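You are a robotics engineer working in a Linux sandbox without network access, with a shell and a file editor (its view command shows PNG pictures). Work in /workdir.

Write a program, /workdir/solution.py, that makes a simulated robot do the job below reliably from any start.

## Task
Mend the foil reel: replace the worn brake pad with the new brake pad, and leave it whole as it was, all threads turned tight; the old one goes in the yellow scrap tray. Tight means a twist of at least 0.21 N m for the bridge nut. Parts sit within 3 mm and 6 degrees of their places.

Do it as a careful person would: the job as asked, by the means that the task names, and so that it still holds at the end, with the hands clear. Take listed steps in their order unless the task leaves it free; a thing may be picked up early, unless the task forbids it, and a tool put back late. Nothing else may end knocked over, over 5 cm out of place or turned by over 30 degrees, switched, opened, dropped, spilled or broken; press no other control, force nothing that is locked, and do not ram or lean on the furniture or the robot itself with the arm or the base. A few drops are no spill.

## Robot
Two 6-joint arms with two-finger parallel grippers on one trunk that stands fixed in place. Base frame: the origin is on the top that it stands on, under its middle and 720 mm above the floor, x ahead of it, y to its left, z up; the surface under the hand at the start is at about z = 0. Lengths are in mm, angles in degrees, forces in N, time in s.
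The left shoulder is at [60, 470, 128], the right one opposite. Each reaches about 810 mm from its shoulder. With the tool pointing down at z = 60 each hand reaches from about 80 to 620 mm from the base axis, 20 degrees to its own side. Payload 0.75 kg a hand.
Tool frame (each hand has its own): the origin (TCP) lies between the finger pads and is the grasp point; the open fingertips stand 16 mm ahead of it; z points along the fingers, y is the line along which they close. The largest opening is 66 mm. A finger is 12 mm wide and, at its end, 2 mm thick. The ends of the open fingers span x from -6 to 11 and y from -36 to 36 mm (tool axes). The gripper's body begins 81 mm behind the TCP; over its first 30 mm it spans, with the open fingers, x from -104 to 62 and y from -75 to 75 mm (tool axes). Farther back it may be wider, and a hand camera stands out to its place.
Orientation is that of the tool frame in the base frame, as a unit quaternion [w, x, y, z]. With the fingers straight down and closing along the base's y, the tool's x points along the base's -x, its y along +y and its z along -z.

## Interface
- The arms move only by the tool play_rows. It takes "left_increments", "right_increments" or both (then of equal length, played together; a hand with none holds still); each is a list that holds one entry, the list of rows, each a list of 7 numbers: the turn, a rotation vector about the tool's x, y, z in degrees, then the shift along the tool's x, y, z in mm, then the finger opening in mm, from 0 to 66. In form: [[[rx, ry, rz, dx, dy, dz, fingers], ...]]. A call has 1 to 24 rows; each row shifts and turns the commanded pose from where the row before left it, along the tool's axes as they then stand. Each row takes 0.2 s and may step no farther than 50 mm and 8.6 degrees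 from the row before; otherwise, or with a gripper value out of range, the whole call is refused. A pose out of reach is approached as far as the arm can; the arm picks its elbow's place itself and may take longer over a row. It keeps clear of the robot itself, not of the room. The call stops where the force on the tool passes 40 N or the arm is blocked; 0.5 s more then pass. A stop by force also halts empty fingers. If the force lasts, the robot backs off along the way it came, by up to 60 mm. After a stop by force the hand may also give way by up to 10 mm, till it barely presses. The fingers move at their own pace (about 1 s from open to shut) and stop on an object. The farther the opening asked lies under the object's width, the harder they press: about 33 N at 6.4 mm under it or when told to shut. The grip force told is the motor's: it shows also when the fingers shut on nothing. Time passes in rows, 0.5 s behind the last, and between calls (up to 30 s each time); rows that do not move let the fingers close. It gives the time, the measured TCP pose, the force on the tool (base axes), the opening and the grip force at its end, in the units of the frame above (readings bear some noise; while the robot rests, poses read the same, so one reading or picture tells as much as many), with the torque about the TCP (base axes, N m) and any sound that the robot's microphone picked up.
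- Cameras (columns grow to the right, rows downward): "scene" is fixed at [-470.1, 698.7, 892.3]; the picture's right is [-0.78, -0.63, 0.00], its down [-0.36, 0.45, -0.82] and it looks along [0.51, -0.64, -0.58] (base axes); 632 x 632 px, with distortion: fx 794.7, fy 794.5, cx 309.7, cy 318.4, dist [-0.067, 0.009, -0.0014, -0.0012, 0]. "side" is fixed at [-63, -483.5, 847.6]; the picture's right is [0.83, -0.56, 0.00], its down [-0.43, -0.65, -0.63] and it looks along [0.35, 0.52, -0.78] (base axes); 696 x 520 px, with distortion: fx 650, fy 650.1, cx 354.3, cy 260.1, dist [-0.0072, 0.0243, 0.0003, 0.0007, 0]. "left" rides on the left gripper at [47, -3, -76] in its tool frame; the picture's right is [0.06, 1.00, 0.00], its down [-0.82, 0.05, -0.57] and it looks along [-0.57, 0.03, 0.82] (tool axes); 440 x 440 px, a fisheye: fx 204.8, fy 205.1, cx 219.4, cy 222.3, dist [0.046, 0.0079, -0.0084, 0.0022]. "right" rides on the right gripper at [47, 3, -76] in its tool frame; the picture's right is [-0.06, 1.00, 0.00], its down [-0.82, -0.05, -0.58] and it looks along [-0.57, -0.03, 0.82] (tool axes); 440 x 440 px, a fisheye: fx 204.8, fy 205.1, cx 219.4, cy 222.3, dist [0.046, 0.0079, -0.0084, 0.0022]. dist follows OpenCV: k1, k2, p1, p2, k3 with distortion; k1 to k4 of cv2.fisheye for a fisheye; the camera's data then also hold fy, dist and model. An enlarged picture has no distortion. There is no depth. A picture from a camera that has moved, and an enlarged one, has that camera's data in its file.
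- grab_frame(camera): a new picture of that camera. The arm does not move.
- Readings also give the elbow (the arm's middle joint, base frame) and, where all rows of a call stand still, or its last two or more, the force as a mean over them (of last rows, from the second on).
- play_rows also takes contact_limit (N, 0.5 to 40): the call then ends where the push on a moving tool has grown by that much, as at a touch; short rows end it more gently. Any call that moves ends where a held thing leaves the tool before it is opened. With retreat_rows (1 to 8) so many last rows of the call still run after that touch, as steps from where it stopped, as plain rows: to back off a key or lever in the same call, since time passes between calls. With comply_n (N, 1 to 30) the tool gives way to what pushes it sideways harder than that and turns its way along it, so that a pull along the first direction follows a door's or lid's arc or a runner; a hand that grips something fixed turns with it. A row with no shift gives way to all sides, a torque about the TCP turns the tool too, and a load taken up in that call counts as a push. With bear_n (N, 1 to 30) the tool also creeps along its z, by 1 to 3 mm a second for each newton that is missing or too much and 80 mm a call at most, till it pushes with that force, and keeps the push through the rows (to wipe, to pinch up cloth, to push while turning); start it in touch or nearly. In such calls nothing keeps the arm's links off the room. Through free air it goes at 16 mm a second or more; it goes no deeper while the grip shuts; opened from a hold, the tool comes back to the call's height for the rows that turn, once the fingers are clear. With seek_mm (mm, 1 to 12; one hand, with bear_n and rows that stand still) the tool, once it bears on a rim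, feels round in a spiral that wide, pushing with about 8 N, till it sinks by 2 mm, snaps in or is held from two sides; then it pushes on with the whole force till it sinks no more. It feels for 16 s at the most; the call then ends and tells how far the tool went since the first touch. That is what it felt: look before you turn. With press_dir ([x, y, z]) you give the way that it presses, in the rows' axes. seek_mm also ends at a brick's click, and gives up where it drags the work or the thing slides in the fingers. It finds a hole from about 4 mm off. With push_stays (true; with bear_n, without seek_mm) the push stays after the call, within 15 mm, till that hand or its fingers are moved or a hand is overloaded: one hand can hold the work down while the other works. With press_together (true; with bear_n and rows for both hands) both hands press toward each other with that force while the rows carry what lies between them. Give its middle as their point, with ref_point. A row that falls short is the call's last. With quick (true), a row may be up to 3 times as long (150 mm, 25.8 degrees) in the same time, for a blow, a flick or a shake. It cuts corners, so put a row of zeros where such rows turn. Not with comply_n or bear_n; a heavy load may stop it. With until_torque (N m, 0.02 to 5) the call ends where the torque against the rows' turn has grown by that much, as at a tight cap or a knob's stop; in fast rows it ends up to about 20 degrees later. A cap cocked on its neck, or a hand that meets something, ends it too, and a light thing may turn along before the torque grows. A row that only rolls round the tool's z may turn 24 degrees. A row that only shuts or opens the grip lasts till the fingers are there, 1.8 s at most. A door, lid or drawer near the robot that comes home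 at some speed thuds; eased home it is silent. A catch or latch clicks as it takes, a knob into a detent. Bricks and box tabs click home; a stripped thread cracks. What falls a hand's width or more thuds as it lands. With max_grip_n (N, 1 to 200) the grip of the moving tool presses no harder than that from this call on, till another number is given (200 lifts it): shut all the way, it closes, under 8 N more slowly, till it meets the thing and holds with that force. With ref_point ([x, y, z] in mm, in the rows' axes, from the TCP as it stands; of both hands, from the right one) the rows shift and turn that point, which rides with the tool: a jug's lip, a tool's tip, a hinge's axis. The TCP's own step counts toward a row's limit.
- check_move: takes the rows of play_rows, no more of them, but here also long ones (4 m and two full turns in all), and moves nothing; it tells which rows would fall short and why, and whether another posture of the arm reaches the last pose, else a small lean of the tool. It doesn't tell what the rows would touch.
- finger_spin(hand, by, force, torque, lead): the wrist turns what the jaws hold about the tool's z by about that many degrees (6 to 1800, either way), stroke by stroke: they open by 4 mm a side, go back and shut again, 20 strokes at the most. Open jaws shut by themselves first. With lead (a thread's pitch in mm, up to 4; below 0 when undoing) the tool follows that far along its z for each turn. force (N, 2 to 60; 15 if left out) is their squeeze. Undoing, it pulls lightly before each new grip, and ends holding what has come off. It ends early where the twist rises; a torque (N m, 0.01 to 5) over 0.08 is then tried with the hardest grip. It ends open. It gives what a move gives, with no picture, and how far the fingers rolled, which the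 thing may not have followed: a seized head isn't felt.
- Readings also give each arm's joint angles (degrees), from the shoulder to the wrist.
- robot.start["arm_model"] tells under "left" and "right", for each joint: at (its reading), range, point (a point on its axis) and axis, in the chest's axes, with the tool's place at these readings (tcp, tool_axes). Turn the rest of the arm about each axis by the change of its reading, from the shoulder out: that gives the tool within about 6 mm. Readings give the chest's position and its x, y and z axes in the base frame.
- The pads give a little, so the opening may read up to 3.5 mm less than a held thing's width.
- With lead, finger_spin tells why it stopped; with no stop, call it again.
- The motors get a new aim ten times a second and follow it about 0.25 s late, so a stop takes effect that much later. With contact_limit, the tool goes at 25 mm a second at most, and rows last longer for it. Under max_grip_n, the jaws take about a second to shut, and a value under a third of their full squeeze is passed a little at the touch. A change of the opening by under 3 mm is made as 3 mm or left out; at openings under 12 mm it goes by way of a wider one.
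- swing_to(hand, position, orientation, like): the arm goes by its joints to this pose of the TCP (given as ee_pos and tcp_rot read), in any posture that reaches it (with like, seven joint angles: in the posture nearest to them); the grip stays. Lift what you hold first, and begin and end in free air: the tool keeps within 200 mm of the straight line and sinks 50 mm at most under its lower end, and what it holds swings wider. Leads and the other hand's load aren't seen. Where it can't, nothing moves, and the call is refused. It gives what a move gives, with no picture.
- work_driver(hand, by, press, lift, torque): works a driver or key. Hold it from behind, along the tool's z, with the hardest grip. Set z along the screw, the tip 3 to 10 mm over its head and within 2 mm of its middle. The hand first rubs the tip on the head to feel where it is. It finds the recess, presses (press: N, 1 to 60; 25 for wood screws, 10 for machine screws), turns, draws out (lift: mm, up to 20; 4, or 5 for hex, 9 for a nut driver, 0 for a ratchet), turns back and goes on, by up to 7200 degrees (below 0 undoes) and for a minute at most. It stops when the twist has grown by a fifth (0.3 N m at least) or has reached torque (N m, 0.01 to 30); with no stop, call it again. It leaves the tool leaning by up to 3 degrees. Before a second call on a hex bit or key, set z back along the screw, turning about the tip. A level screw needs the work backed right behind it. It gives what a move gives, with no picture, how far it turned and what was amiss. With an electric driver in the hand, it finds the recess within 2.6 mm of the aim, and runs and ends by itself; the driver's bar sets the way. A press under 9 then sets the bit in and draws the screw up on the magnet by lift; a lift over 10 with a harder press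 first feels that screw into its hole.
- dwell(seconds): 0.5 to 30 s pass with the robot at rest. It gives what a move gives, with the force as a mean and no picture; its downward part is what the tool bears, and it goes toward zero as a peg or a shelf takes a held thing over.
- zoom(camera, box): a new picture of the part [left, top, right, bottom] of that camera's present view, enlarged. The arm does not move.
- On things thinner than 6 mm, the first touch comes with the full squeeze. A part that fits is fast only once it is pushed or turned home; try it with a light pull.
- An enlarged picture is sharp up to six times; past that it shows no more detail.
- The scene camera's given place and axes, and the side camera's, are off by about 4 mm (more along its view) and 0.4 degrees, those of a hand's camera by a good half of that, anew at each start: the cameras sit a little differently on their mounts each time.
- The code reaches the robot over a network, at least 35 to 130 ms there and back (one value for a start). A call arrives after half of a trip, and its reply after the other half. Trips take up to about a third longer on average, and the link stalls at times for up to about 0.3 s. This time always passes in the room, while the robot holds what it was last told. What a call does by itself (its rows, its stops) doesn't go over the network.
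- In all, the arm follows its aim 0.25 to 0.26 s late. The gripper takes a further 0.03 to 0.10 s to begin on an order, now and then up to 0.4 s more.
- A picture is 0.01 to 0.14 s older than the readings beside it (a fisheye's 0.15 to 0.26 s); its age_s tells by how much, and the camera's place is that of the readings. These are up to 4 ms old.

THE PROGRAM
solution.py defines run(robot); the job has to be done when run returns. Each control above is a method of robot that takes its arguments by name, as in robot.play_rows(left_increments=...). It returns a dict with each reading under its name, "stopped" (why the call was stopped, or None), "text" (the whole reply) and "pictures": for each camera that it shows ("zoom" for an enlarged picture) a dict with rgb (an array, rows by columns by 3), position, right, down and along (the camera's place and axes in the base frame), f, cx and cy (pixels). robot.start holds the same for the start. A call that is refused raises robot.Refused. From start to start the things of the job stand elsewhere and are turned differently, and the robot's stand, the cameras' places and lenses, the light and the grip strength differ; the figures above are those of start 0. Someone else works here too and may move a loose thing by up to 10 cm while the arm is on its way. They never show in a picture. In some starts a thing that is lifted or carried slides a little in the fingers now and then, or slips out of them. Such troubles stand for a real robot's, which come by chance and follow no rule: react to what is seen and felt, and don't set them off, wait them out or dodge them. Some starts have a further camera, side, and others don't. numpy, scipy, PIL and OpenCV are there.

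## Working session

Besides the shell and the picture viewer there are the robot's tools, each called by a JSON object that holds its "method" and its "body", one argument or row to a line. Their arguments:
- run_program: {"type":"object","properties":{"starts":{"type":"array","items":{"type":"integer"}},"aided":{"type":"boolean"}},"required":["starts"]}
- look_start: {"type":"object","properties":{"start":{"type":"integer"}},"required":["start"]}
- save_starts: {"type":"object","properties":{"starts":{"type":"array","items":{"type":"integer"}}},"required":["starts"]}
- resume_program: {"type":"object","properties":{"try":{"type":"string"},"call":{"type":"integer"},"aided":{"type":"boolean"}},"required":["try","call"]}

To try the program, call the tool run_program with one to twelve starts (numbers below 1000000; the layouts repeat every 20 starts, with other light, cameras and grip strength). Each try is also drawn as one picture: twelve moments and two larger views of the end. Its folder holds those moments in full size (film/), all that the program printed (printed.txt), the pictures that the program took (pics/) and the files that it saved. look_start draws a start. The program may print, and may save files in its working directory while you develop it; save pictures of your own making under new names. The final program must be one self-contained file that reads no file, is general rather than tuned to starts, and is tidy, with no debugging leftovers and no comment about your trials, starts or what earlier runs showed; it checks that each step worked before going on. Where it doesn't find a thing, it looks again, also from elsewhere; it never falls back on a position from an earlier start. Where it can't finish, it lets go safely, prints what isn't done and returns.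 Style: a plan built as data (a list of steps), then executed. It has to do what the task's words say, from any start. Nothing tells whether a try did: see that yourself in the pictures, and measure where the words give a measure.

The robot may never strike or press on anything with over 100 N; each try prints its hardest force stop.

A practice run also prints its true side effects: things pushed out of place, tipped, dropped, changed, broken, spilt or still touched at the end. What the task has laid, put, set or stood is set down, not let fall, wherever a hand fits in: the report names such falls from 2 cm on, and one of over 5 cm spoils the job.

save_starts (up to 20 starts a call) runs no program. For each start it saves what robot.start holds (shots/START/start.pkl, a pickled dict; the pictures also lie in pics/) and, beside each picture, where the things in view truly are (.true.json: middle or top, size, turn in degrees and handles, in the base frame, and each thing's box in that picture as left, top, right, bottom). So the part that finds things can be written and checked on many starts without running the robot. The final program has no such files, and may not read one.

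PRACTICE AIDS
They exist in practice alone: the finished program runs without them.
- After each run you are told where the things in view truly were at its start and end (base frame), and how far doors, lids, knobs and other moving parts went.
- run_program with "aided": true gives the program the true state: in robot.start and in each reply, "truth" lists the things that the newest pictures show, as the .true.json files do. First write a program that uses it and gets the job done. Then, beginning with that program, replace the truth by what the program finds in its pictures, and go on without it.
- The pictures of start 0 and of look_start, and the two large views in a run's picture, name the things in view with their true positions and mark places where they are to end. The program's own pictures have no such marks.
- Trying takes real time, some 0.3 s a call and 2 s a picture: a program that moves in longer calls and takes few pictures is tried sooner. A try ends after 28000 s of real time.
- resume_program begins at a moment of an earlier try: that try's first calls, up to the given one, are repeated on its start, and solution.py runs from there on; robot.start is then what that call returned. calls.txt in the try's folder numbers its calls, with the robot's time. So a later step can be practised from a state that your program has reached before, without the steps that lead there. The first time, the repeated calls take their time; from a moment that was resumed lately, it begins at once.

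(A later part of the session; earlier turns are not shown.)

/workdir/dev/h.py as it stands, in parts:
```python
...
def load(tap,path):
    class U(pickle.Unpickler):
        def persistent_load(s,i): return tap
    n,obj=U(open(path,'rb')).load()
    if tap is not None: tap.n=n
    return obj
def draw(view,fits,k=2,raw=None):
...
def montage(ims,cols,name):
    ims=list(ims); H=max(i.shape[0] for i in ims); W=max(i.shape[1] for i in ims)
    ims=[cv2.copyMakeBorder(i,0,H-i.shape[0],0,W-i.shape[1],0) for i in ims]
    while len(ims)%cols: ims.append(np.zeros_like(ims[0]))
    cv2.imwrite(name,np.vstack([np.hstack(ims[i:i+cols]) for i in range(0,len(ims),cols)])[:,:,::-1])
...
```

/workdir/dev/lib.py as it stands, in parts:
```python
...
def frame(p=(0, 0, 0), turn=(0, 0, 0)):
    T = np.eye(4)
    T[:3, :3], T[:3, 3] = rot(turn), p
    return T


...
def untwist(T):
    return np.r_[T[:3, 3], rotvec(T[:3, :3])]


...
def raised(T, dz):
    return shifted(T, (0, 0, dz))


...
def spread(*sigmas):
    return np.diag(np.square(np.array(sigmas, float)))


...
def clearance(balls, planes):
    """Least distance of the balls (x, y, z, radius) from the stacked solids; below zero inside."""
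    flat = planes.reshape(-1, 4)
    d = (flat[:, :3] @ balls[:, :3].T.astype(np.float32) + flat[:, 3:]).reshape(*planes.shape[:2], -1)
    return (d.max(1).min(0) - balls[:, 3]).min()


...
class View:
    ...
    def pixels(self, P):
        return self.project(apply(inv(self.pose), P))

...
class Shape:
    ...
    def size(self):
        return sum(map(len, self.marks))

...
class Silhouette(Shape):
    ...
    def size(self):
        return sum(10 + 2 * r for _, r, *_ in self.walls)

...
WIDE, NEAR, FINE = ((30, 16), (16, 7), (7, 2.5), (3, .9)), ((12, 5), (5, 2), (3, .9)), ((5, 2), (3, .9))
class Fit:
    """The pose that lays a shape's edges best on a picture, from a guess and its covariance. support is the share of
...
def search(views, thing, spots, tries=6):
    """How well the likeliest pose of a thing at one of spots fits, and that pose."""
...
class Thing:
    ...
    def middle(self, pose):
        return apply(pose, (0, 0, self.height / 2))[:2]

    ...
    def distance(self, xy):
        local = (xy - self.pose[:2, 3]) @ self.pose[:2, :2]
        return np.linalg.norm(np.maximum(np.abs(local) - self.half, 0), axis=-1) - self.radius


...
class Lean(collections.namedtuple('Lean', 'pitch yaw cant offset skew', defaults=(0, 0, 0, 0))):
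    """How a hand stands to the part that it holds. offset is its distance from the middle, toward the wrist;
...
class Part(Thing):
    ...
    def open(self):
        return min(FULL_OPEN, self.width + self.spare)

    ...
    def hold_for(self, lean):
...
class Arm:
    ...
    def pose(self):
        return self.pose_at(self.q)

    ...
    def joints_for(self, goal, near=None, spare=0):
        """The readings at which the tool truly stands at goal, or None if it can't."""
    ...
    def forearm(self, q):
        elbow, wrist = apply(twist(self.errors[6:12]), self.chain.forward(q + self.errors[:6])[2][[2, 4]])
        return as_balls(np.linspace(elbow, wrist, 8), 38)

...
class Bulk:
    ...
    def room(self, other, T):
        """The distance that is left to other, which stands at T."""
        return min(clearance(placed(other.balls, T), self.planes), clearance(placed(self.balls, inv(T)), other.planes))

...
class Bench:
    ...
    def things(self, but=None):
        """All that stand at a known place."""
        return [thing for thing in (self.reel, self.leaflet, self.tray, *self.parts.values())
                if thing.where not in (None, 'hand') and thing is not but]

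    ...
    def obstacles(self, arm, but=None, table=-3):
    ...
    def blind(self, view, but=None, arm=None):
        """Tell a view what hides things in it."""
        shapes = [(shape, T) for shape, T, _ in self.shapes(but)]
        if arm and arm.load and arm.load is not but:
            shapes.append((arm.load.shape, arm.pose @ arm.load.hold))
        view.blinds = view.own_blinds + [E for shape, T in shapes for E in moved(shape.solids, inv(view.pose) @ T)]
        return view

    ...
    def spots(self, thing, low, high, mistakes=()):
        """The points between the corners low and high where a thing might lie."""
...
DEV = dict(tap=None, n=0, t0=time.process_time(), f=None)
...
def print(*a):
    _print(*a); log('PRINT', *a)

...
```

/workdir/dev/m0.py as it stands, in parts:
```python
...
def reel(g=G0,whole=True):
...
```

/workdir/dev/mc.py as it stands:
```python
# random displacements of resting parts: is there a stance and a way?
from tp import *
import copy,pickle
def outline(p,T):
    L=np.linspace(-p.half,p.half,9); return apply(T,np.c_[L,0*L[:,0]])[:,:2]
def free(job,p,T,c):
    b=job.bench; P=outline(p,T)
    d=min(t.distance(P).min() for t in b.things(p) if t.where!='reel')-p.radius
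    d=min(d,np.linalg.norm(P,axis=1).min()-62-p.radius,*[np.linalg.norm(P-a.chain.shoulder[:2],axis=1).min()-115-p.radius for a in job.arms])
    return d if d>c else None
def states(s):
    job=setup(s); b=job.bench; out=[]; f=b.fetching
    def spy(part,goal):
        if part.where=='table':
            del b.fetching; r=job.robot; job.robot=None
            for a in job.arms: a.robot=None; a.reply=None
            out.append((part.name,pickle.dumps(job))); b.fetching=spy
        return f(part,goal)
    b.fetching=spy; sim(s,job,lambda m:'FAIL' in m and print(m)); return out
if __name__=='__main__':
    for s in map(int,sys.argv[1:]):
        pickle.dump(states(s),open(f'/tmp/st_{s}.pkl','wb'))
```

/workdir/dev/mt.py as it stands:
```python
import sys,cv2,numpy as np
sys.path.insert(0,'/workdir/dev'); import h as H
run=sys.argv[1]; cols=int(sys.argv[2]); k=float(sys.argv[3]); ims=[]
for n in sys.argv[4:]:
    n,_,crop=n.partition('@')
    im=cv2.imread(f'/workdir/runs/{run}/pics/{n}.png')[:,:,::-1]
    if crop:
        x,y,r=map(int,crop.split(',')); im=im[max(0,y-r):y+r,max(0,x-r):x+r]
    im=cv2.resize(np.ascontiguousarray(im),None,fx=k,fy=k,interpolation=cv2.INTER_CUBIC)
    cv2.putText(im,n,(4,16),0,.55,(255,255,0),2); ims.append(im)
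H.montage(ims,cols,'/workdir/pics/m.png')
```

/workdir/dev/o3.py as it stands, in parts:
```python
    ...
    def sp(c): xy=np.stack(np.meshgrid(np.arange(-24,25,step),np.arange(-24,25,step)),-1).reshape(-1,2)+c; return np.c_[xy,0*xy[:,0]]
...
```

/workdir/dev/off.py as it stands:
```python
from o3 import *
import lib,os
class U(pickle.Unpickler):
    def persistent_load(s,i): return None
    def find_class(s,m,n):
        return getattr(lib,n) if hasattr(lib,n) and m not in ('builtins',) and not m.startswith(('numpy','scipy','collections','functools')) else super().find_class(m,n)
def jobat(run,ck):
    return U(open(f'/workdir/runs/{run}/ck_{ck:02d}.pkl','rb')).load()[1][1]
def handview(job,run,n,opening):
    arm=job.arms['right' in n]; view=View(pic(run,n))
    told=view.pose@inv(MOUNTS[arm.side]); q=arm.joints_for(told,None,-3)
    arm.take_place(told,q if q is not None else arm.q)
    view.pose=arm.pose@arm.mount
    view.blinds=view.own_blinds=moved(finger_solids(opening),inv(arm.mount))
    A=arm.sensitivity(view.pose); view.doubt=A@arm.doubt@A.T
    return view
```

```bash
cd /workdir/dev; cat > mc3.py <<'E'
from mc2 import *
bad=[(1,'bridge bar',(427,288,60)),(2,'bridge bar',(268,68,0)),(2,'bridge bar',(267,-41,0)),(7,'bridge bar',(418,241,-90)),(15,'new pad',(26,131,63))]
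for s,name,(x,y,a) in bad:
    blob=[b for n,b in pickle.load(open(f'/tmp/st_{s}.pkl','rb')) if n==name][-1]
    job=pickle.loads(blob); b=job.bench; p=b.parts[name]; p.pose=frame((x,y,0),(0,0,a))
    print(s,name,[(t.name,untwist(t.pose)[[0,1,5]].round().tolist()) for t in b.things(p) if t.distance(p.pose[:2,3])<150 and t.where!='reel'])
    rows=[]
    for cant in (0,5,-5,9,-9):
      for pitch in (0,12,-12,24,-24,36,-36):
        for yaw in ((90,-90) if 'bar' in name else range(-180,180,30)):
          for off in ((0,25,-25) if 'bar' in name else (0,)):
            tool=p.pose@inv(p.hold_for(Lean(pitch,yaw,cant,off)))
            for arm in job.arms:
                q=arm.joints_for(tool,None,.3)
                if q is None: continue
                ob=b.obstacles(arm,p); r=min(ob.room(empty_hand(p.open),raised(tool,h)) for h in range(0,70,14))
                rows.append((round(float(r),1),round(float(clearance(arm.forearm(q),ob.planes))),arm.side,pitch,yaw,cant,off))
    for c in (0,5,9): print('   ',c,sorted([r for r in rows if abs(r[5])==c],reverse=True)[:3])
E
python mc3.py
```

```text
1 bridge bar [('leaflet', [367.0, 10.0, -6.0])]
    0 [(5.4, 71, 'left', 24, 90, 0, 25), (3.2, 70, 'left', -24, -90, 0, -25), (1.0, 53, 'left', -12, -90, 0, -25)]
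    5 [(4.4, 87, 'left', 24, 90, -5, 25), (4.4, 77, 'left', 24, 90, -5, 0), (3.9, 71, 'left', 12, 90, -5, 25)]
    9 [(4.0, 91, 'left', 36, 90, -9, -25), (4.0, 80, 'left', 36, 90, -9, 25), (4.0, 78, 'left', 36, 90, -9, 0)]
2 bridge bar [('reel', [130.0, 0.0, 0.0]), ('leaflet', [397.0, -55.0, 0.0])]
    0 [(-4.9, 83, 'left', 0, -90, 0, -25), (-4.9, 78, 'left', 0, -90, 0, 0), (-4.9, 58, 'right', 0, -90, 0, 0)]
    5 [(-2.9, 90, 'left', 24, 90, 5, 25), (-3.0, 85, 'left', 12, 90, 5, 25), (-3.0, 77, 'left', 24, 90, 5, 0)]
    9 [(-1.2, 49, 'right', 36, -90, -9, -25), (-1.2, 48, 'left', 36, -90, -9, -25), (-1.3, 50, 'right', 36, -90, -9, 0)]
2 bridge bar [('reel', [130.0, 0.0, 0.0]), ('leaflet', [397.0, -55.0, 0.0]), ('scrap tray', [122.0, -198.0, -72.0])]
    0 [(-4.0, 77, 'right', 0, 90, 0, -25), (-4.0, 75, 'right', 0, 90, 0, 0), (-4.0, 68, 'left', 0, 90, 0, 0)]
    5 [(-2.1, 77, 'right', 24, -90, -5, 25), (-2.1, 76, 'right', 12, -90, -5, 25), (-2.1, 73, 'right', 24, -90, -5, 0)]
    9 [(-0.9, 50, 'left', 36, 90, 9, -25), (-0.9, 39, 'right', 36, 90, 9, -25), (-1.0, 62, 'left', 12, 90, 9, -25)]
7 bridge bar [('leaflet', [438.0, -7.0, 1.0])]
    0 [(-19.3, 85, 'left', -36, 90, 0, -25), (-19.5, 85, 'left', 36, -90, 0, 25), (-19.6, 74, 'left', -24, 90, 0, -25)]
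    5 [(-15.5, 87, 'left', -36, 90, 5, -25), (-17.4, 74, 'left', -24, 90, 5, -25), (-17.8, 72, 'left', -36, 90, -5, -25)]
    9 [(-12.8, 79, 'left', -36, 90, 9, -25), (-13.0, 73, 'left', -24, 90, 9, -25), (-14.1, 78, 'left', 36, -90, -9, 25)]
15 new pad [('reel', [130.0, 50.0, 0.0]), ('left nut', [140.0, 240.0, 20.0])]
    0 [(-9.3, 24, 'left', -36, 150, 0, 0), (-11.0, 26, 'left', 36, -30, 0, 0), (-31.9, 5, 'left', -36, 120, 0, 0)]
    5 [(-12.0, 15, 'left', 36, -30, -5, 0), (-12.0, 13, 'left', -36, 150, 5, 0), (-22.7, 6, 'left', -36, 120, -5, 0)]
    9 [(-11.1, 7, 'left', -36, 150, 9, 0), (-11.4, 7, 'left', 36, -30, -9, 0), (-15.4, 7, 'left', -36, 120, -9, 0)]
```

```bash
cd /workdir/dev; grep -n "search\|toppled\|PRINT" ../runs/046_start405/log.txt | head -50; ls ../runs/046_start405/pics | sed -n 1,200p | tr '\n' ' ' | cut -c1-1800
```

```text
7:#9 search reel 2 0.71 [279.4 54.0 0.0 0.0 0.0 0.3] 
14:#25 search leaflet 8 0.81 [458.5 55.7 0.0 0.0 0.0 9.7] 
15:#25 search scrap tray 8 0.85 [147.7 -97.8 0.0 0.0 0.0 -1.4] 
16:#27 search scrap tray 1 0.85 [146.6 -97.7 0.0 0.0 0.0 -1.4] 
17:#27 search new pad 8 0.84 [172.0 133.2 0.0 0.0 0.0 0.0] 
18:#30 search new pad 1 0.82 [172.7 132.2 0.0 0.0 0.0 0.0] 
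42:#76 PRINT take_off left nut: the left arm was stopped in row 6 (left hand): the held thing left the tool
45:#86 search left nut 1 0.15 [284.0 186.3 0.0 0.0 0.0 -0.0] 
46:#86   toppled 0.20 [233.8 159.4] [1.0 10.0 0.0]
47:#86 search left nut 4 0.13 [303.0 102.4 10.0 0.0 0.0 0.0] 
48:#86   toppled 0.09 [283.4 119.5] [-7.9 6.1 0.0]
49:#86 search left nut 4 0.26 [341.1 442.5 0.0 0.0 0.0 -0.0] 
50:#86   toppled 0.24 [470.4 422.9] [9.4 3.3 0.0]
51:#90 search left nut 3 0.11 [287.2 115.4 10.0 0.0 0.0 0.2] 
52:#90   toppled 0.13 [279.6 116.2] [7.8 6.3 0.0]
53:#90 search left nut 3 0.35 [127.7 -162.4 0.0 0.0 0.0 0.1] 
54:#90   toppled 0.20 [351.3 -4.4] [-1.7 9.8 0.0]
55:#93 search left nut 1 0.22 [110.9 -138.4 4.0 0.0 0.0 0.0] 
56:#93   toppled 0.32 [102.3 -140.8] [4.5 8.9 0.0]
57:#97 search left nut 4 0.16 [286.6 117.0 10.0 0.0 0.0 0.2] 
58:#97   toppled 0.22 [288.8 110.9] [4.2 9.1 0.0]
59:#97 search left nut 4 0.37 [366.2 -32.2 0.0 0.0 0.0 0.0] 
60:#97   toppled 0.17 [280.2 115.5] [7.3 6.8 0.0]
61:#99 search left nut 1 0.21 [380.3 -56.3 0.0 0.0 0.0 -0.1] 
62:#99   toppled 0.24 [379.4 -51.8] [-9.3 3.7 0.0]
63:#104 search left nut 5 0.18 [287.0 114.9 10.0 0.0 0.0 0.1] 
64:#104   toppled 0.22 [282.6 114.8] [-7.3 6.8 0.0]
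65:#104 search left nut 5 0.34 [176.2 -162.0 0.0 0.0 0.0 0.0] 
66:#104   toppled 0.32 [281.2 118.3] [8.9 4.5 0.0]
67:#107 search left nut 1 0.19 [154.2 -167.8 0.0 0.0 0.0 0.0] 
68:#107   toppled 0.31 [182.8 -163.3] [0.0 10.0 0.0]
69:#111 search left nut 5 0.23 [286.5 117.0 10.0 0.0 0.0 0.2] 
70:#111   toppled 0.17 [282.6 114.6] [-7.3 6.8 0.0]
71:#111 search left nut 5 0.21 [492.3 -169.4 0.0 0.0 0.0 0.2] 
72:#111   toppled 0.46 [178.8 -32.5] [9.9 1.5 0.0]
74:#113 search left nut 1 0.27 [187.4 -55.7 4.0 0.0 0.0 -0.0] 
75:#113   toppled 0.35 [170.3 -48.5] [0.3 10.0 0.0]
76:#118 search left nut 5 0.18 [313.4 102.9 10.0 0.0 0.0 0.2] 
77:#118   toppled 0.28 [282.4 113.3] [8.5 5.2 0.0]
78:#118 search left nut 5 0.15 [285.6 116.4 10.0 0.0 0.0 0.1] 
79:#118   toppled 0.30 [281.2 117.7] [8.9 4.5 0.0]
80:#123 search left nut 5 0.17 [286.2 117.1 10.0 0.0 0.0 0.2] 
81:#123   toppled 0.19 [279.4 119.3] [5.1 8.6 0.0]
82:#123 search left nut 5 0.18 [286.1 117.2 10.0 0.0 0.0 0.1] 
83:#123   toppled 0.22 [281.0 114.7] [7.2 6.9 0.0]
84:#129 search left nut 5 0.18 [286.1 116.5 10.0 0.0 0.0 0.1] 
85:#129   toppled 0.20 [281.0 114.6] [7.3 6.8 0.0]
86:#129 search left nut 5 0.04 [566.6 426.9 0.0 0.0 0.0 -0.0] 
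87:#129   toppled 0.22 [281.1 114.6] [7.2 6.9 0.0]
88:#136 search left nut 5 0.18 [230.0 151.6 0.0 0.0 0.0 -0.0] 
000_left.json 000_left.png 000_right.json 000_right.png 000_scene.json 000_scene.png 000_side.json 000_side.png 001_left.json 001_left.png 004_left.json 004_left.png 005_right.json 005_right.png 009_right.json 009_right.png 010_scene.json 010_scene.png 011_side.json 011_side.png 014_left.json 014_left.png 016_left.json 016_left.png 019_left.json 019_left.png 023_right.json 023_right.png 025_right.json 025_right.png 028_right.json 028_right.png 030_scene.json 030_scene.png 031_side.json 031_side.png 034_right.json 034_right.png 038_left.json 038_left.png 044_left.json 044_left.png 094_left.json 094_left.png 098_scene.json 098_scene.png 099_side.json 099_side.png 100_left.json 100_left.png 101_right.json 101_right.png 103_left.json 103_left.png 104_left.json 104_left.png 106_left.json 106_left.png 109_left.json 109_left.png 110_scene.json 110_scene.png 111_side.json 111_side.png 115_right.json 115_right.png 117_right.json 117_right.png 118_scene.json 118_scene.png 119_side.json 119_side.png 122_right.json 122_right.png 125_left.json 125_left.png 126_scene.json 126_scene.png 127_side.json 127_side.png 131_right.json 131_right.png 133_right.json 133_right.png 134_scene.json 134_scene.png 135_side.json 135_side.png 138_right.json 138_right.png 141_left.json 141_left.png 142_scene.json 142_scene.png 143_side.json 143_side.png 147_right.json 147_right.png 148_scene.json 148_scene.png 149_side.json 149_side.png 154_left.json 154_left.png 155_scene.json 155_scene.png 156_side.json 156_side.png 162_right.json 162_right.png 163_scene.json 163_scene.png 164_side.json 164_side.png 169_left.json 169_left.png 170_scene.json 170_scene.png 171_side.json 171_side.png 175_right.json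 175_right.png 177_right.json 177_right.png 178_scene.json 178_scene.png 179_side.json 179_side.png 183_left
```

```bash
cd /workdir/dev; python mt.py 046_start405 4 1 094_left 100_left 103_left 109_left 125_left 141_left 098_scene 099_side; sed -n 36,46p ../runs/046_start405/log.txt
```

```text
#71 clamp left nut 26.20 32.70
#72 turn 330 True 328.82 129.50 [0.3 -0.6 0.3 -0.0 -0.0 -0.0] 26.20 -0.07 [0.6, 1.4, 1.5] 
#73 pull 10 7.89
#75 load left nut [0.4 -0.0 0.1 -0.0 1.7 0.0] [278.2 135.7 146.9 -0.5 1.0 110.3]  sup 0.78 n 60
#75 put left nut table left 3.30 0 [240.0 260.0 0.0 0.0 0.0 0.0] 0.00 [51.1 -7.1 125.9 -5.6 63.0 48.7]
#75 way 1 1 [1, 1] [7.8, 40.0]
#76 PRINT take_off left nut: the left arm was stopped in row 6 (left hand): the held thing left the tool
#84 learn left [0.1 0.0 -0.2 0.1 -0.0 0.0] sup 0.72 n 266
#84 tip left nut [0.1 -0.3 0.5 0.3 0.2 0.0]  sup 0.23 n 70
#86 search left nut 1 0.15 [284.0 186.3 0.0 0.0 0.0 -0.0] 
#86   toppled 0.20 [233.8 159.4] [1.0 10.0 0.0]
```

View /workdir/pics/m.png

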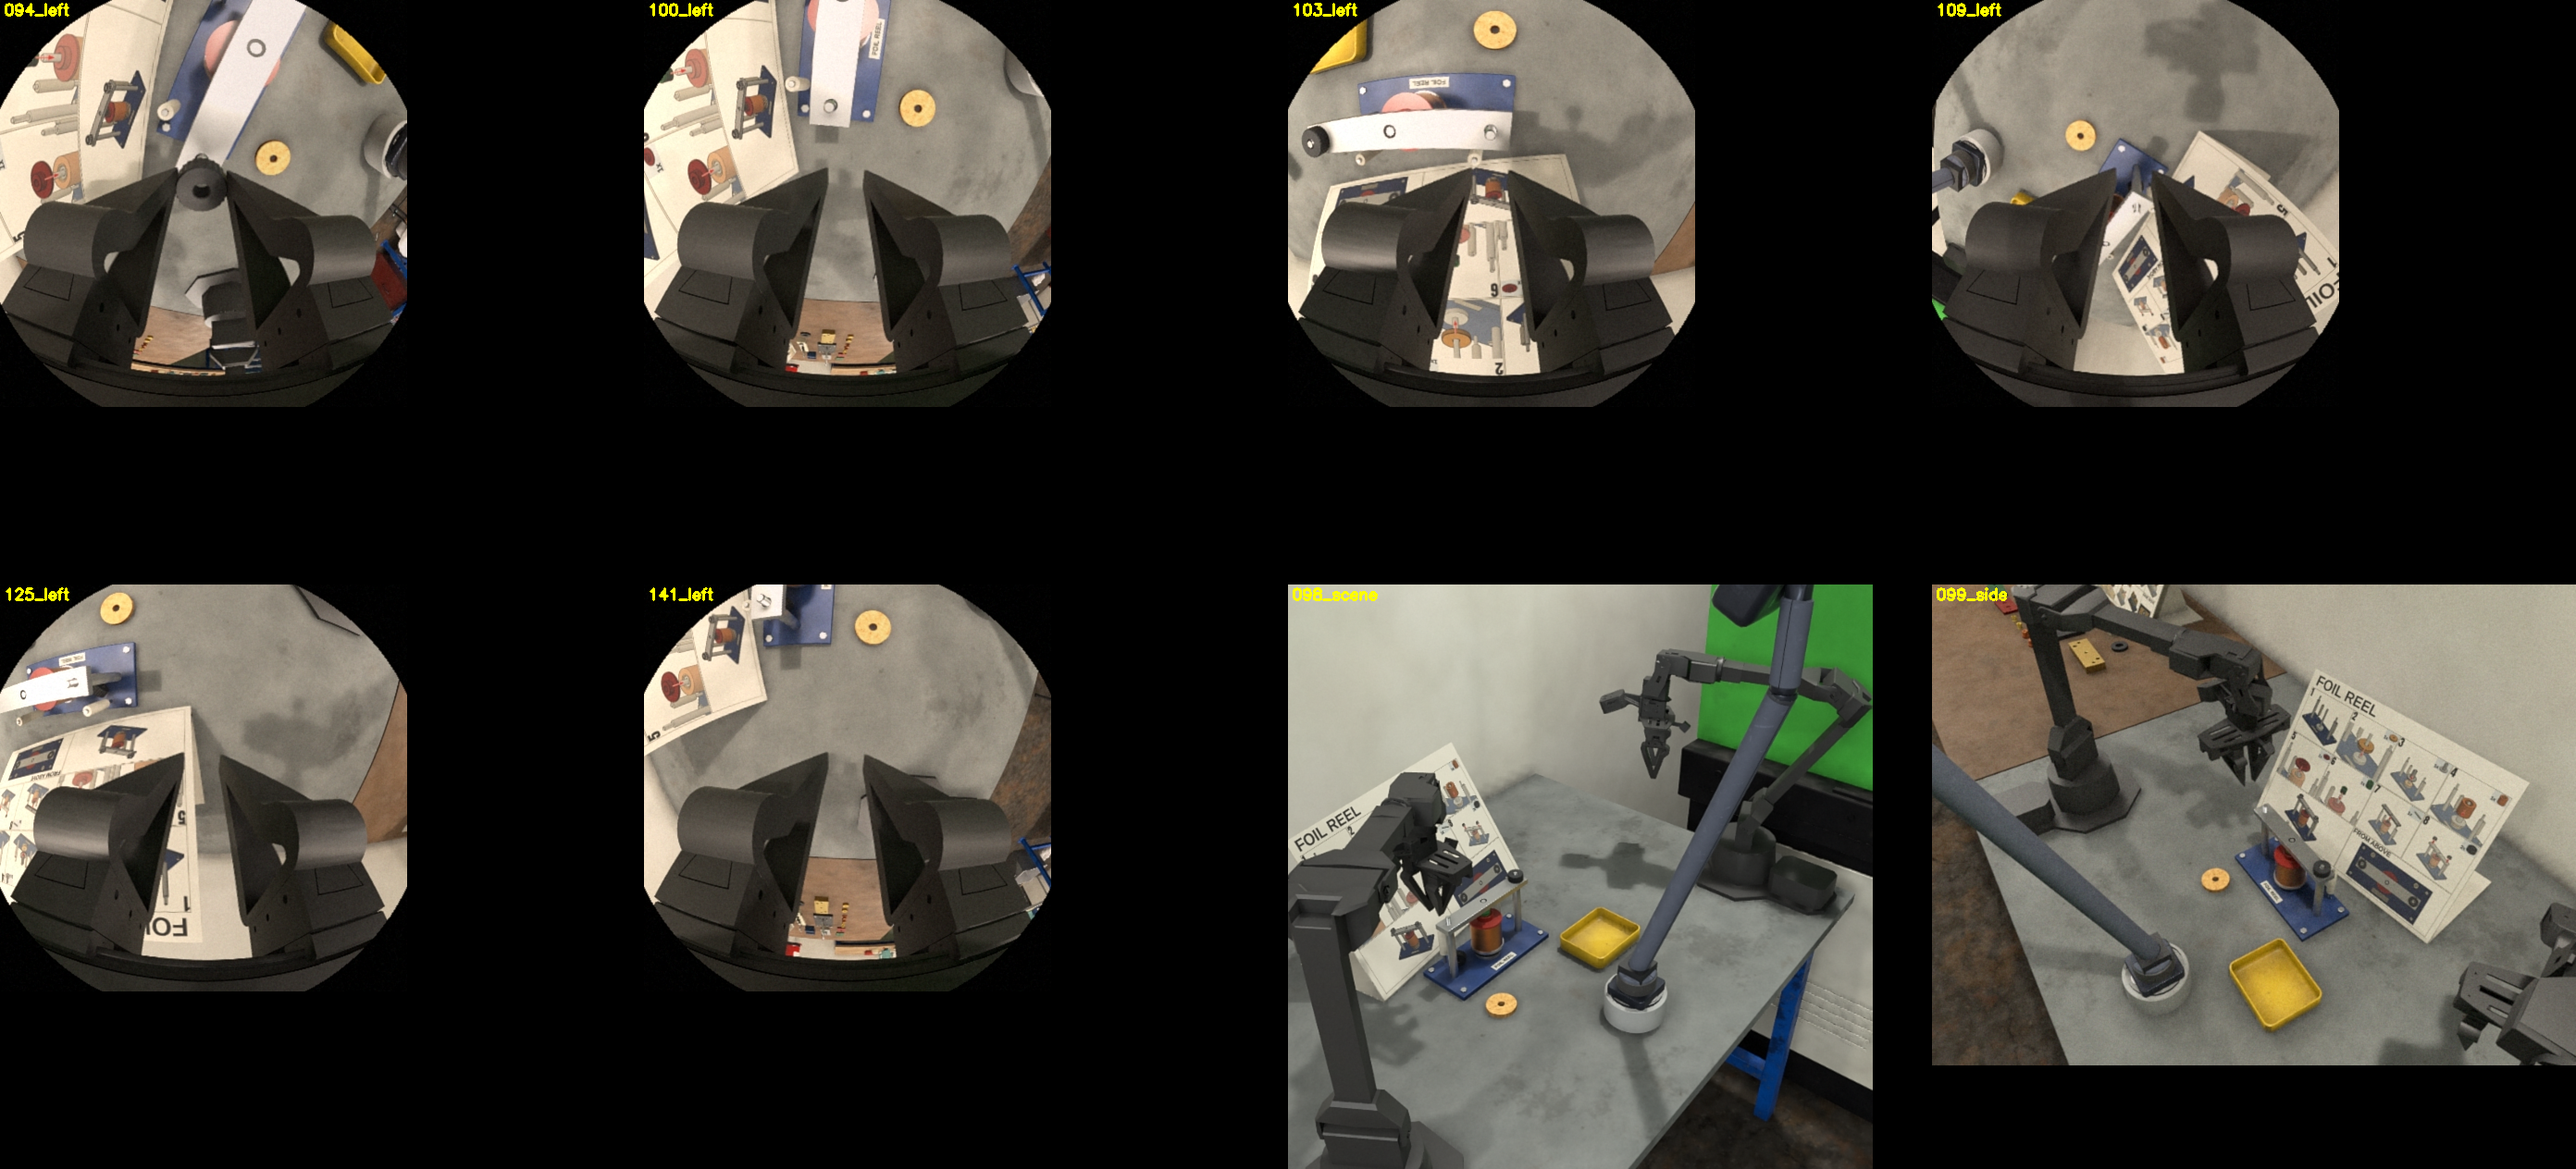

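```bash
cd /workdir/dev; grep -n "=====" ../runs/046_start405/log.txt; awk '/===== 9 /{f=1} f' ../runs/046_start405/log.txt | head -60; grep -n "pics/\|\.png" ../runs/046_start405/calls.txt | head -3; ls ../runs/046_start405/pics/*.png | xargs -n1 basename | tail -150 | head -70 | tr '\n' ' '
```

```text
2:#0 ===== 0 ('survey',) t 0.00 0.00 cpu 0.13
19:#30 ===== 1 ('take_off', 'left nut') t 80.50 77.20 cpu 32.91
105:#152 ===== 2 ('take_off', 'right nut') t 612.20 610.60 cpu 490.84
130:#214 ===== 3 ('bring', 'bridge bar', 'table') t 616.30 720.20 cpu 491.97
154:#250 ===== 4 ('take_off', 'spring') t 766.30 725.20 cpu 493.70
166:#275 ===== 5 ('bring', 'flange', 'table') t 799.30 725.20 cpu 495.45
179:#296 ===== 6 ('bring', 'foil roll', 'table') t 828.90 725.20 cpu 496.60
192:#317 ===== 7 ('bring', 'hub', 'table') t 861.60 725.20 cpu 497.96
205:#341 ===== 8 ('bring', 'worn pad', 'tray') t 896.00 725.20 cpu 499.86
218:#367 ===== 9 ('bring', 'left nut', 'table') t 902.70 940.20 cpu 501.84
#367 ===== 9 ('bring', 'left nut', 'table') t 902.70 940.20 cpu 501.84
#375 learn left [-0.0 -0.6 -0.4 -0.1 0.0 0.0] sup 0.73 n 560
#375 tip left nut [-1.2 -0.2 -6.2 0.2 0.1 0.0]  sup 0.41 n 58
#377 search left nut 1 0.26 [321.4 157.9 10.0 0.0 0.0 -0.0] 
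#377   toppled 0.25 [241.9 159.5] [-0.3 10.0 0.0]
#377 search left nut 4 0.26 [299.1 109.0 10.0 0.0 0.0 -0.0] 
#377   toppled 0.30 [291.6 111.4] [-2.2 9.8 0.0]
#377 search left nut 4 0.40 [150.6 -96.1 13.2 0.0 0.0 0.0] 
#377   toppled 0.28 [276.5 -376.1] [3.0 9.5 0.0]
#380 search left nut 1 0.30 [154.7 -111.2 13.2 0.0 0.0 0.0] 
#380   toppled 0.31 [148.4 -106.9] [-4.9 8.7 0.0]
#385 search left nut 3 0.27 [297.5 105.7 10.0 0.0 0.0 0.2] 
#385   toppled 0.51 [295.4 108.3] [-5.6 8.3 0.0]
#387 search left nut 1 0.21 [294.6 109.1 10.0 0.0 0.0 0.0] 
#387   toppled 0.26 [292.7 110.8] [-8.7 4.9 0.0]
#387 search left nut 3 0.32 [365.5 -271.7 0.0 0.0 0.0 0.0] 
#387   toppled 0.26 [345.1 459.5] [-9.8 2.1 0.0]
#390 search left nut 1 0.12 [388.5 -289.9 0.0 0.0 0.0 -0.0] 
#390   toppled 0.20 [380.4 -284.9] [9.9 1.4 0.0]
#394 search left nut 4 0.32 [232.6 66.6 0.0 0.0 0.0 -0.1] 
#394   toppled 0.26 [281.4 160.7] [9.8 -1.9 0.0]
#397 search left nut 1 0.31 [234.4 40.2 0.0 0.0 0.0 0.0] 
#397   toppled 0.27 [233.6 49.6] [10.0 0.0 0.0]
#397 search left nut 4 0.35 [172.9 -161.5 0.0 0.0 0.0 0.0] 
#397   toppled 0.33 [153.6 -163.2] [-0.6 10.0 0.0]
#400 search left nut 1 0.15 [164.1 -165.5 0.0 0.0 0.0 0.0] 
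#400   toppled 0.27 [187.5 -163.9] [-0.6 10.0 0.0]
#405 search left nut 5 0.36 [324.5 161.2 0.0 0.0 0.0 -0.1] 
#405   toppled 0.27 [282.9 123.4] [8.6 5.1 0.0]
#407 search left nut 1 0.23 [326.7 151.7 10.0 0.0 0.0 -0.0] 
#407   toppled 0.30 [334.3 149.9] [9.9 1.1 0.0]
#407 search left nut 5 0.32 [128.7 -162.3 0.0 0.0 0.0 0.1] 
#407   toppled 0.30 [143.1 418.3] [-5.5 8.3 0.0]
#410 search left nut 1 0.25 [111.5 -139.7 4.0 0.0 0.0 0.0] 
#410   toppled 0.26 [144.6 -155.9] [2.5 9.7 0.0]
#414 search left nut 5 0.30 [326.6 139.4 10.0 0.0 0.0 -0.0] 
#414   toppled 0.28 [281.1 164.0] [-9.4 3.3 0.0]
#417 search left nut 1 0.23 [322.6 158.5 10.0 0.0 0.0 -0.0] 
#417   toppled 0.27 [334.0 149.5] [9.9 1.4 0.0]
#417 search left nut 5 0.22 [495.2 -169.5 0.0 0.0 0.0 0.2] 
#417   toppled 0.41 [178.9 -33.2] [10.0 0.4 0.0]
#420 search left nut 1 0.29 [187.1 -55.0 4.0 0.0 0.0 0.0] 
#420   toppled 0.35 [184.5 -48.0] [0.6 10.0 0.0]
#425 search left nut 5 0.31 [354.5 68.4 0.0 0.0 0.0 -0.1] 
#425   toppled 0.31 [281.0 90.8] [10.0 0.5 0.0]
#427 search left nut 1 0.20 [340.2 90.0 0.0 0.0 0.0 -0.0] 
#427   toppled 0.19 [334.6 40.6] [10.0 0.3 0.0]
#427 search left nut 5 0.26 [296.0 385.6 0.0 0.0 0.0 -0.0] 
#427   toppled 0.27 [110.3 -35.0] [10.0 -0.2 0.0]
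#427 way 1 1 [1, 1] [10.2, 38.0]
#432 search left nut 5 0.22 [230.3 153.5 0.0 0.0 0.0 -0.1] 
#432   toppled 0.29 [280.1 162.3] [-9.2 4.0 0.0]
#432 search left nut 5 0.11 [547.0 289.9 0.0 0.0 0.0 -0.0] 
#432   toppled 0.15 [544.1 291.9] [9.3 3.7 0.0]
#438 search left nut 5 0.28 [187.5 246.3 0.0 0.0 0.0 -0.0] 
#438   toppled 0.22 [313.5 124.0] [-7.2 7.0 0.0]
#438 search left nut 5 0.23 [524.2 452.6 0.0 0.0 0.0 -0.0] 
#438   toppled 0.03 [548.8 286.2] [1.7 9.9 0.0]
#445 search left nut 5 0.42 [148.0 224.8 0.0 0.0 0.0 0.0] 
#445   toppled 0.30 [137.2 243.6] [8.5 5.3 0.0]
177_right.png 178_scene.png 179_side.png 183_left.png 187_right.png 237_right.png 240_right.png 248_right.png 252_left.png 254_left.png 263_left.png 265_left.png 267_left.png 269_left.png 271_left.png 273_left.png 275_left.png 279_left.png 285_left.png 288_left.png 290_left.png 300_left.png 302_left.png 311_left.png 314_left.png 316_left.png 322_left.png 324_left.png 332_left.png 335_left.png 338_left.png 344_left.png 346_left.png 354_left.png 357_left.png 359_left.png 370_left.png 372_left.png 379_left.png 383_right.png 385_right.png 393_right.png 397_right.png 398_right.png 406_right.png 407_scene.png 408_side.png 409_left.png 410_right.png 413_left.png 414_left.png 416_left.png 419_right.png 423_left.png 424_scene.png 425_side.png 427_left.png 430_right.png 432_right.png 433_scene.png 434_side.png 437_left.png 440_right.png 443_left.png 445_scene.png 446_side.png 448_left.png 451_right.png 453_right.png 454_scene.png 
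```

```bash
cd /workdir/dev; python mt.py 046_start405 4 2 406_right 409_left 413_left 414_left 416_left 423_left 427_left 443_left; python -c "
import cv2;im=cv2.imread('/workdir/pics/m.png');print(im.shape)"
```

```text
(1760, 3520, 3)
```

View /workdir/pics/m.png

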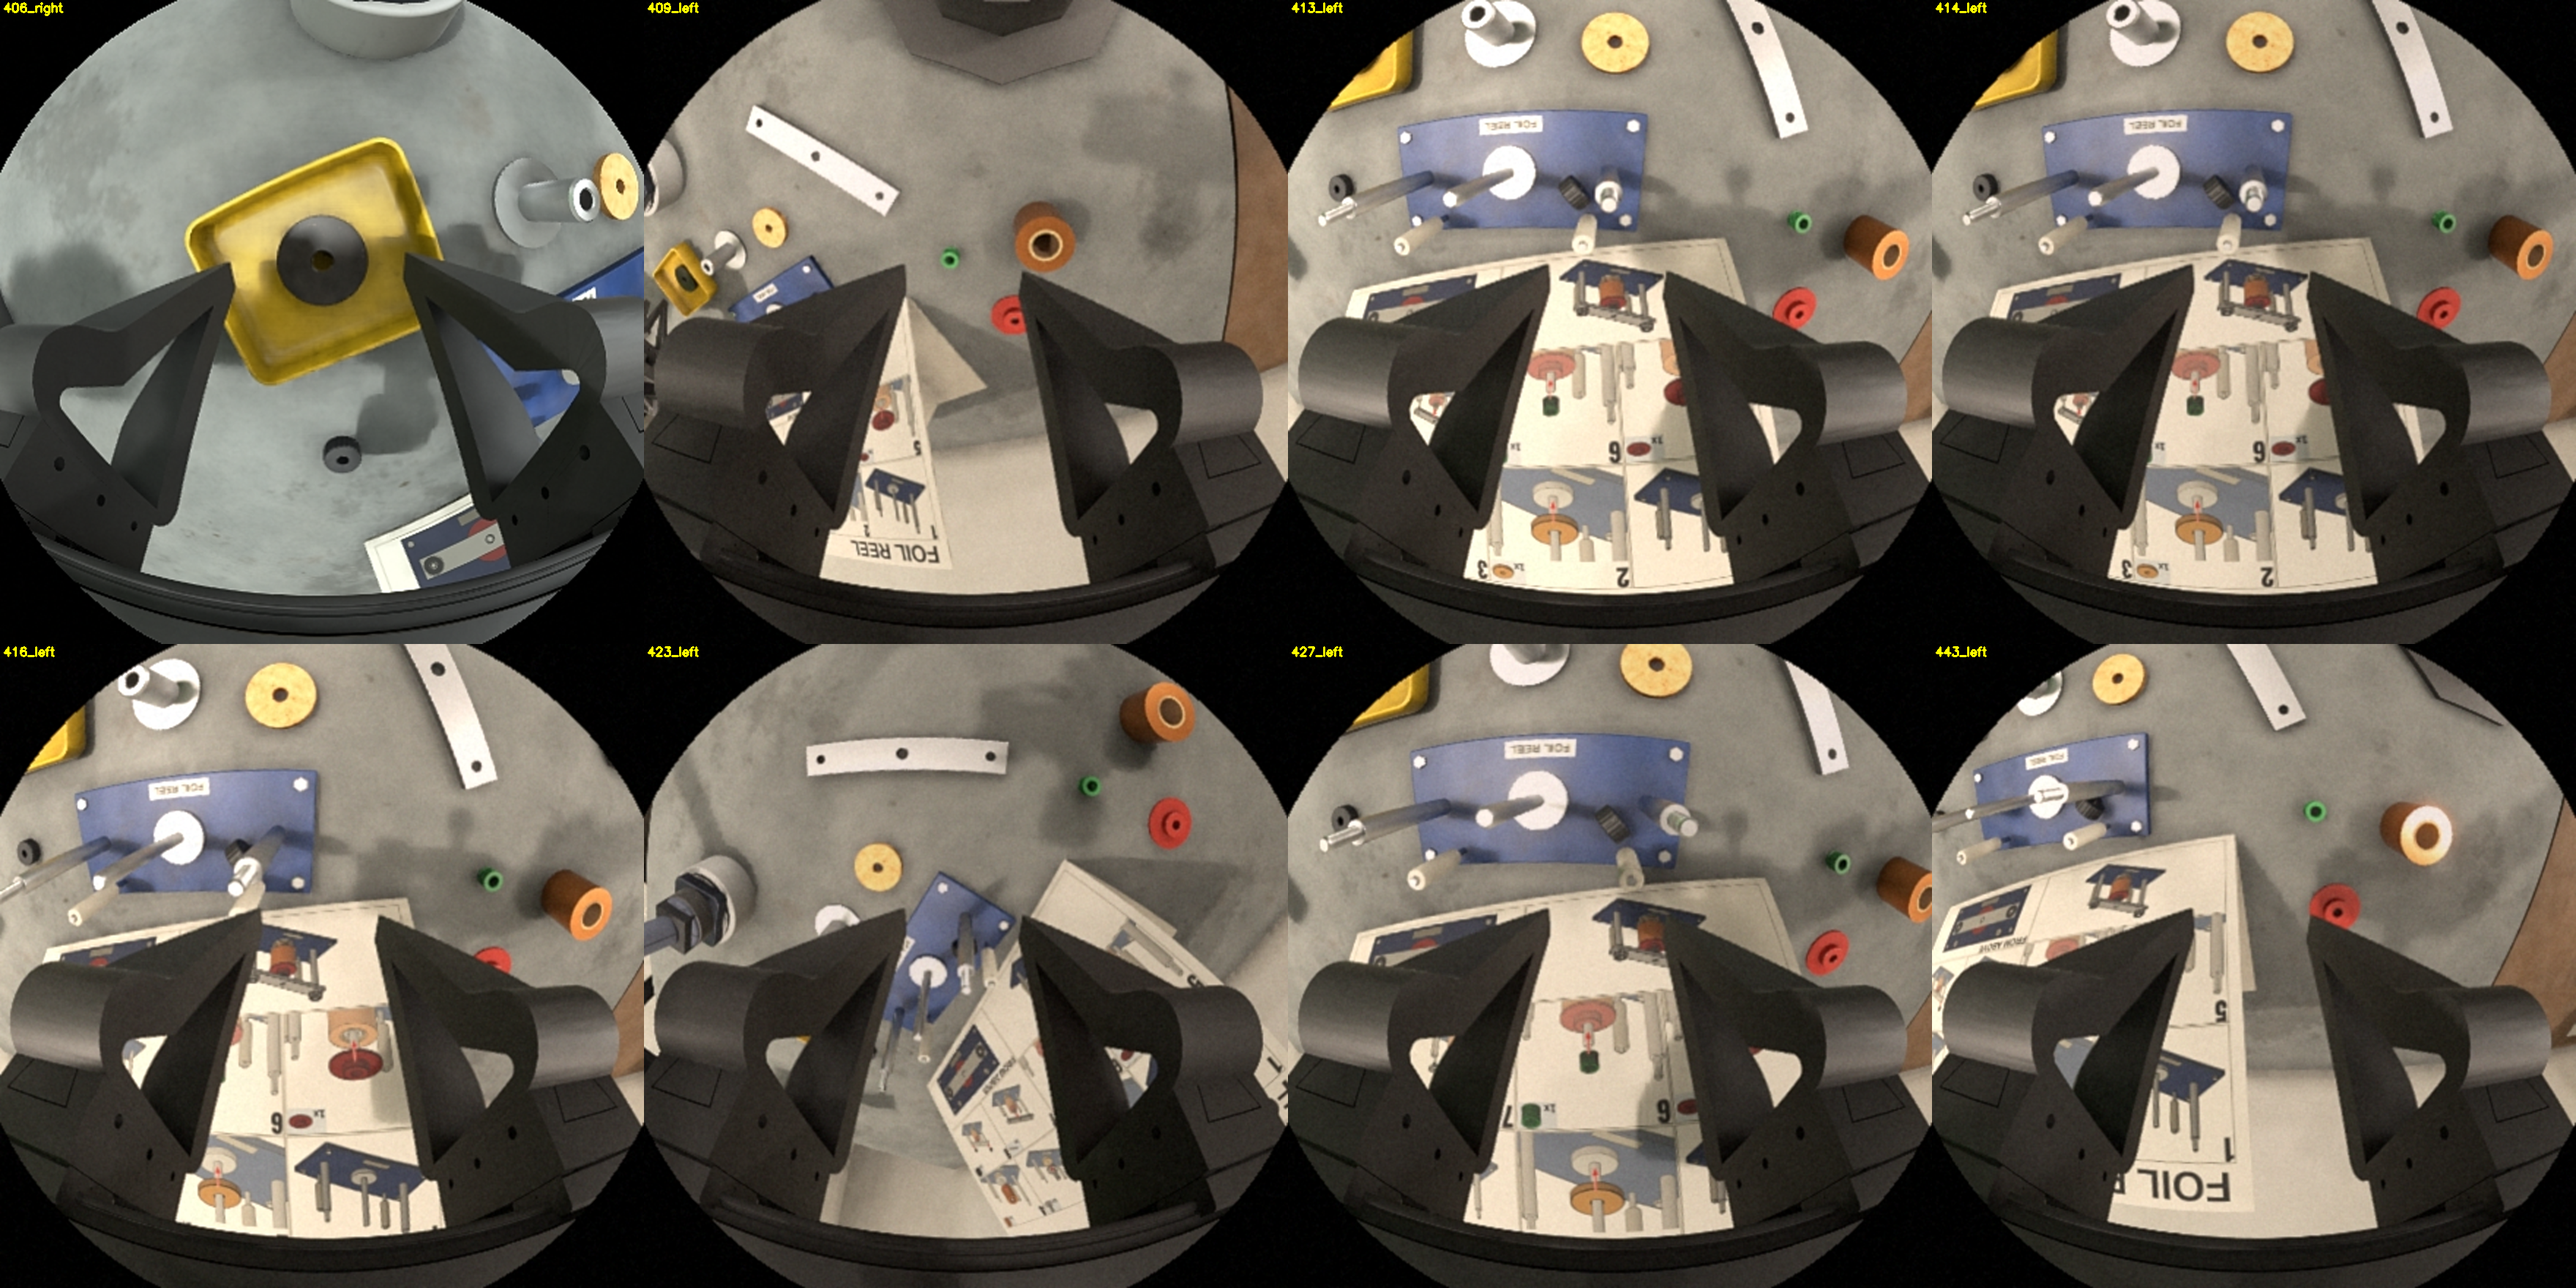

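```bash
cd /workdir/dev; cat > o15.py <<'E'
from off import *
from builtins import print
DEV['echo']=0; ims=[]
run='046_start405'; job=jobat(run,9); b=job.bench; sp=b.parts['left nut']; sp.where=None; sp.dropped=True; xy=np.array((295.4,108.3)); sp.pose=frame((*xy,0))
for n in '413_left 427_left 416_left 443_left'.split():
    v=handview(job,run,n,59)
    for learn in (0,1):
        if learn: job.arms[0].learn(b.blind(v,b.reel),b.stand,b.reel.pose)
        b.blind(v,sp)
        q,p=search([v],sp.forms[0],b.spots(sp,xy-25,xy+25))
        g=Fit(v,sp.forms[0].shape,p,spread(1,1,.3,.1,.1,1),FINE); print(n,learn,round(q,2),sp.middle(p),p[:3,2],'support',g.support,g.likeness,g.count,sp.forms[0].shape.size())
        im=H.draw(v,[g],6); u=(v.pixels(p[None,:3,3])[0]*6).astype(int); ims.append(im[max(0,u[1]-200):u[1]+200,max(0,u[0]-200):u[0]+200])
H.montage(ims,4,'/workdir/pics/m.png')
E
python o15.py
```

```text
413_left 0 0.41 [294.95 108.52] [-0.69  0.72  0.  ] support 0.6604443082335771 0.43139409112714855 63 37.0
413_left 1 0.44 [294.77 109.23] [-0.69  0.73  0.  ] support 0.6594013067062345 0.4427259663797519 63 37.0
427_left 0 0.51 [294.83 109.4 ] [-0.68  0.74  0.  ] support 0.6720430235219974 0.5112845753582423 63 37.0
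427_left 1 0.28 [292.92 110.65] [-0.85  0.52  0.  ] support 0.4887771863297563 0.2690831669154303 63 37.0
416_left 0 0.33 [295.35 108.5 ] [-0.53  0.85  0.  ] support 0.7670833134419397 0.3255314407009154 24 37.0
416_left 1 0.33 [295.34 108.52] [-0.54  0.84  0.  ] support 0.7683256053672428 0.32763434041743217 24 37.0
443_left 0 0.45 [293.6  109.73] [0.02 1.   0.  ] support 0.6033100444008187 0.473419336089041 45 37.0
443_left 1 0.48 [294.5 109.2] [-0.69  0.72  0.  ] support 0.7293460875076756 0.48354512385333887 42 37.0
```

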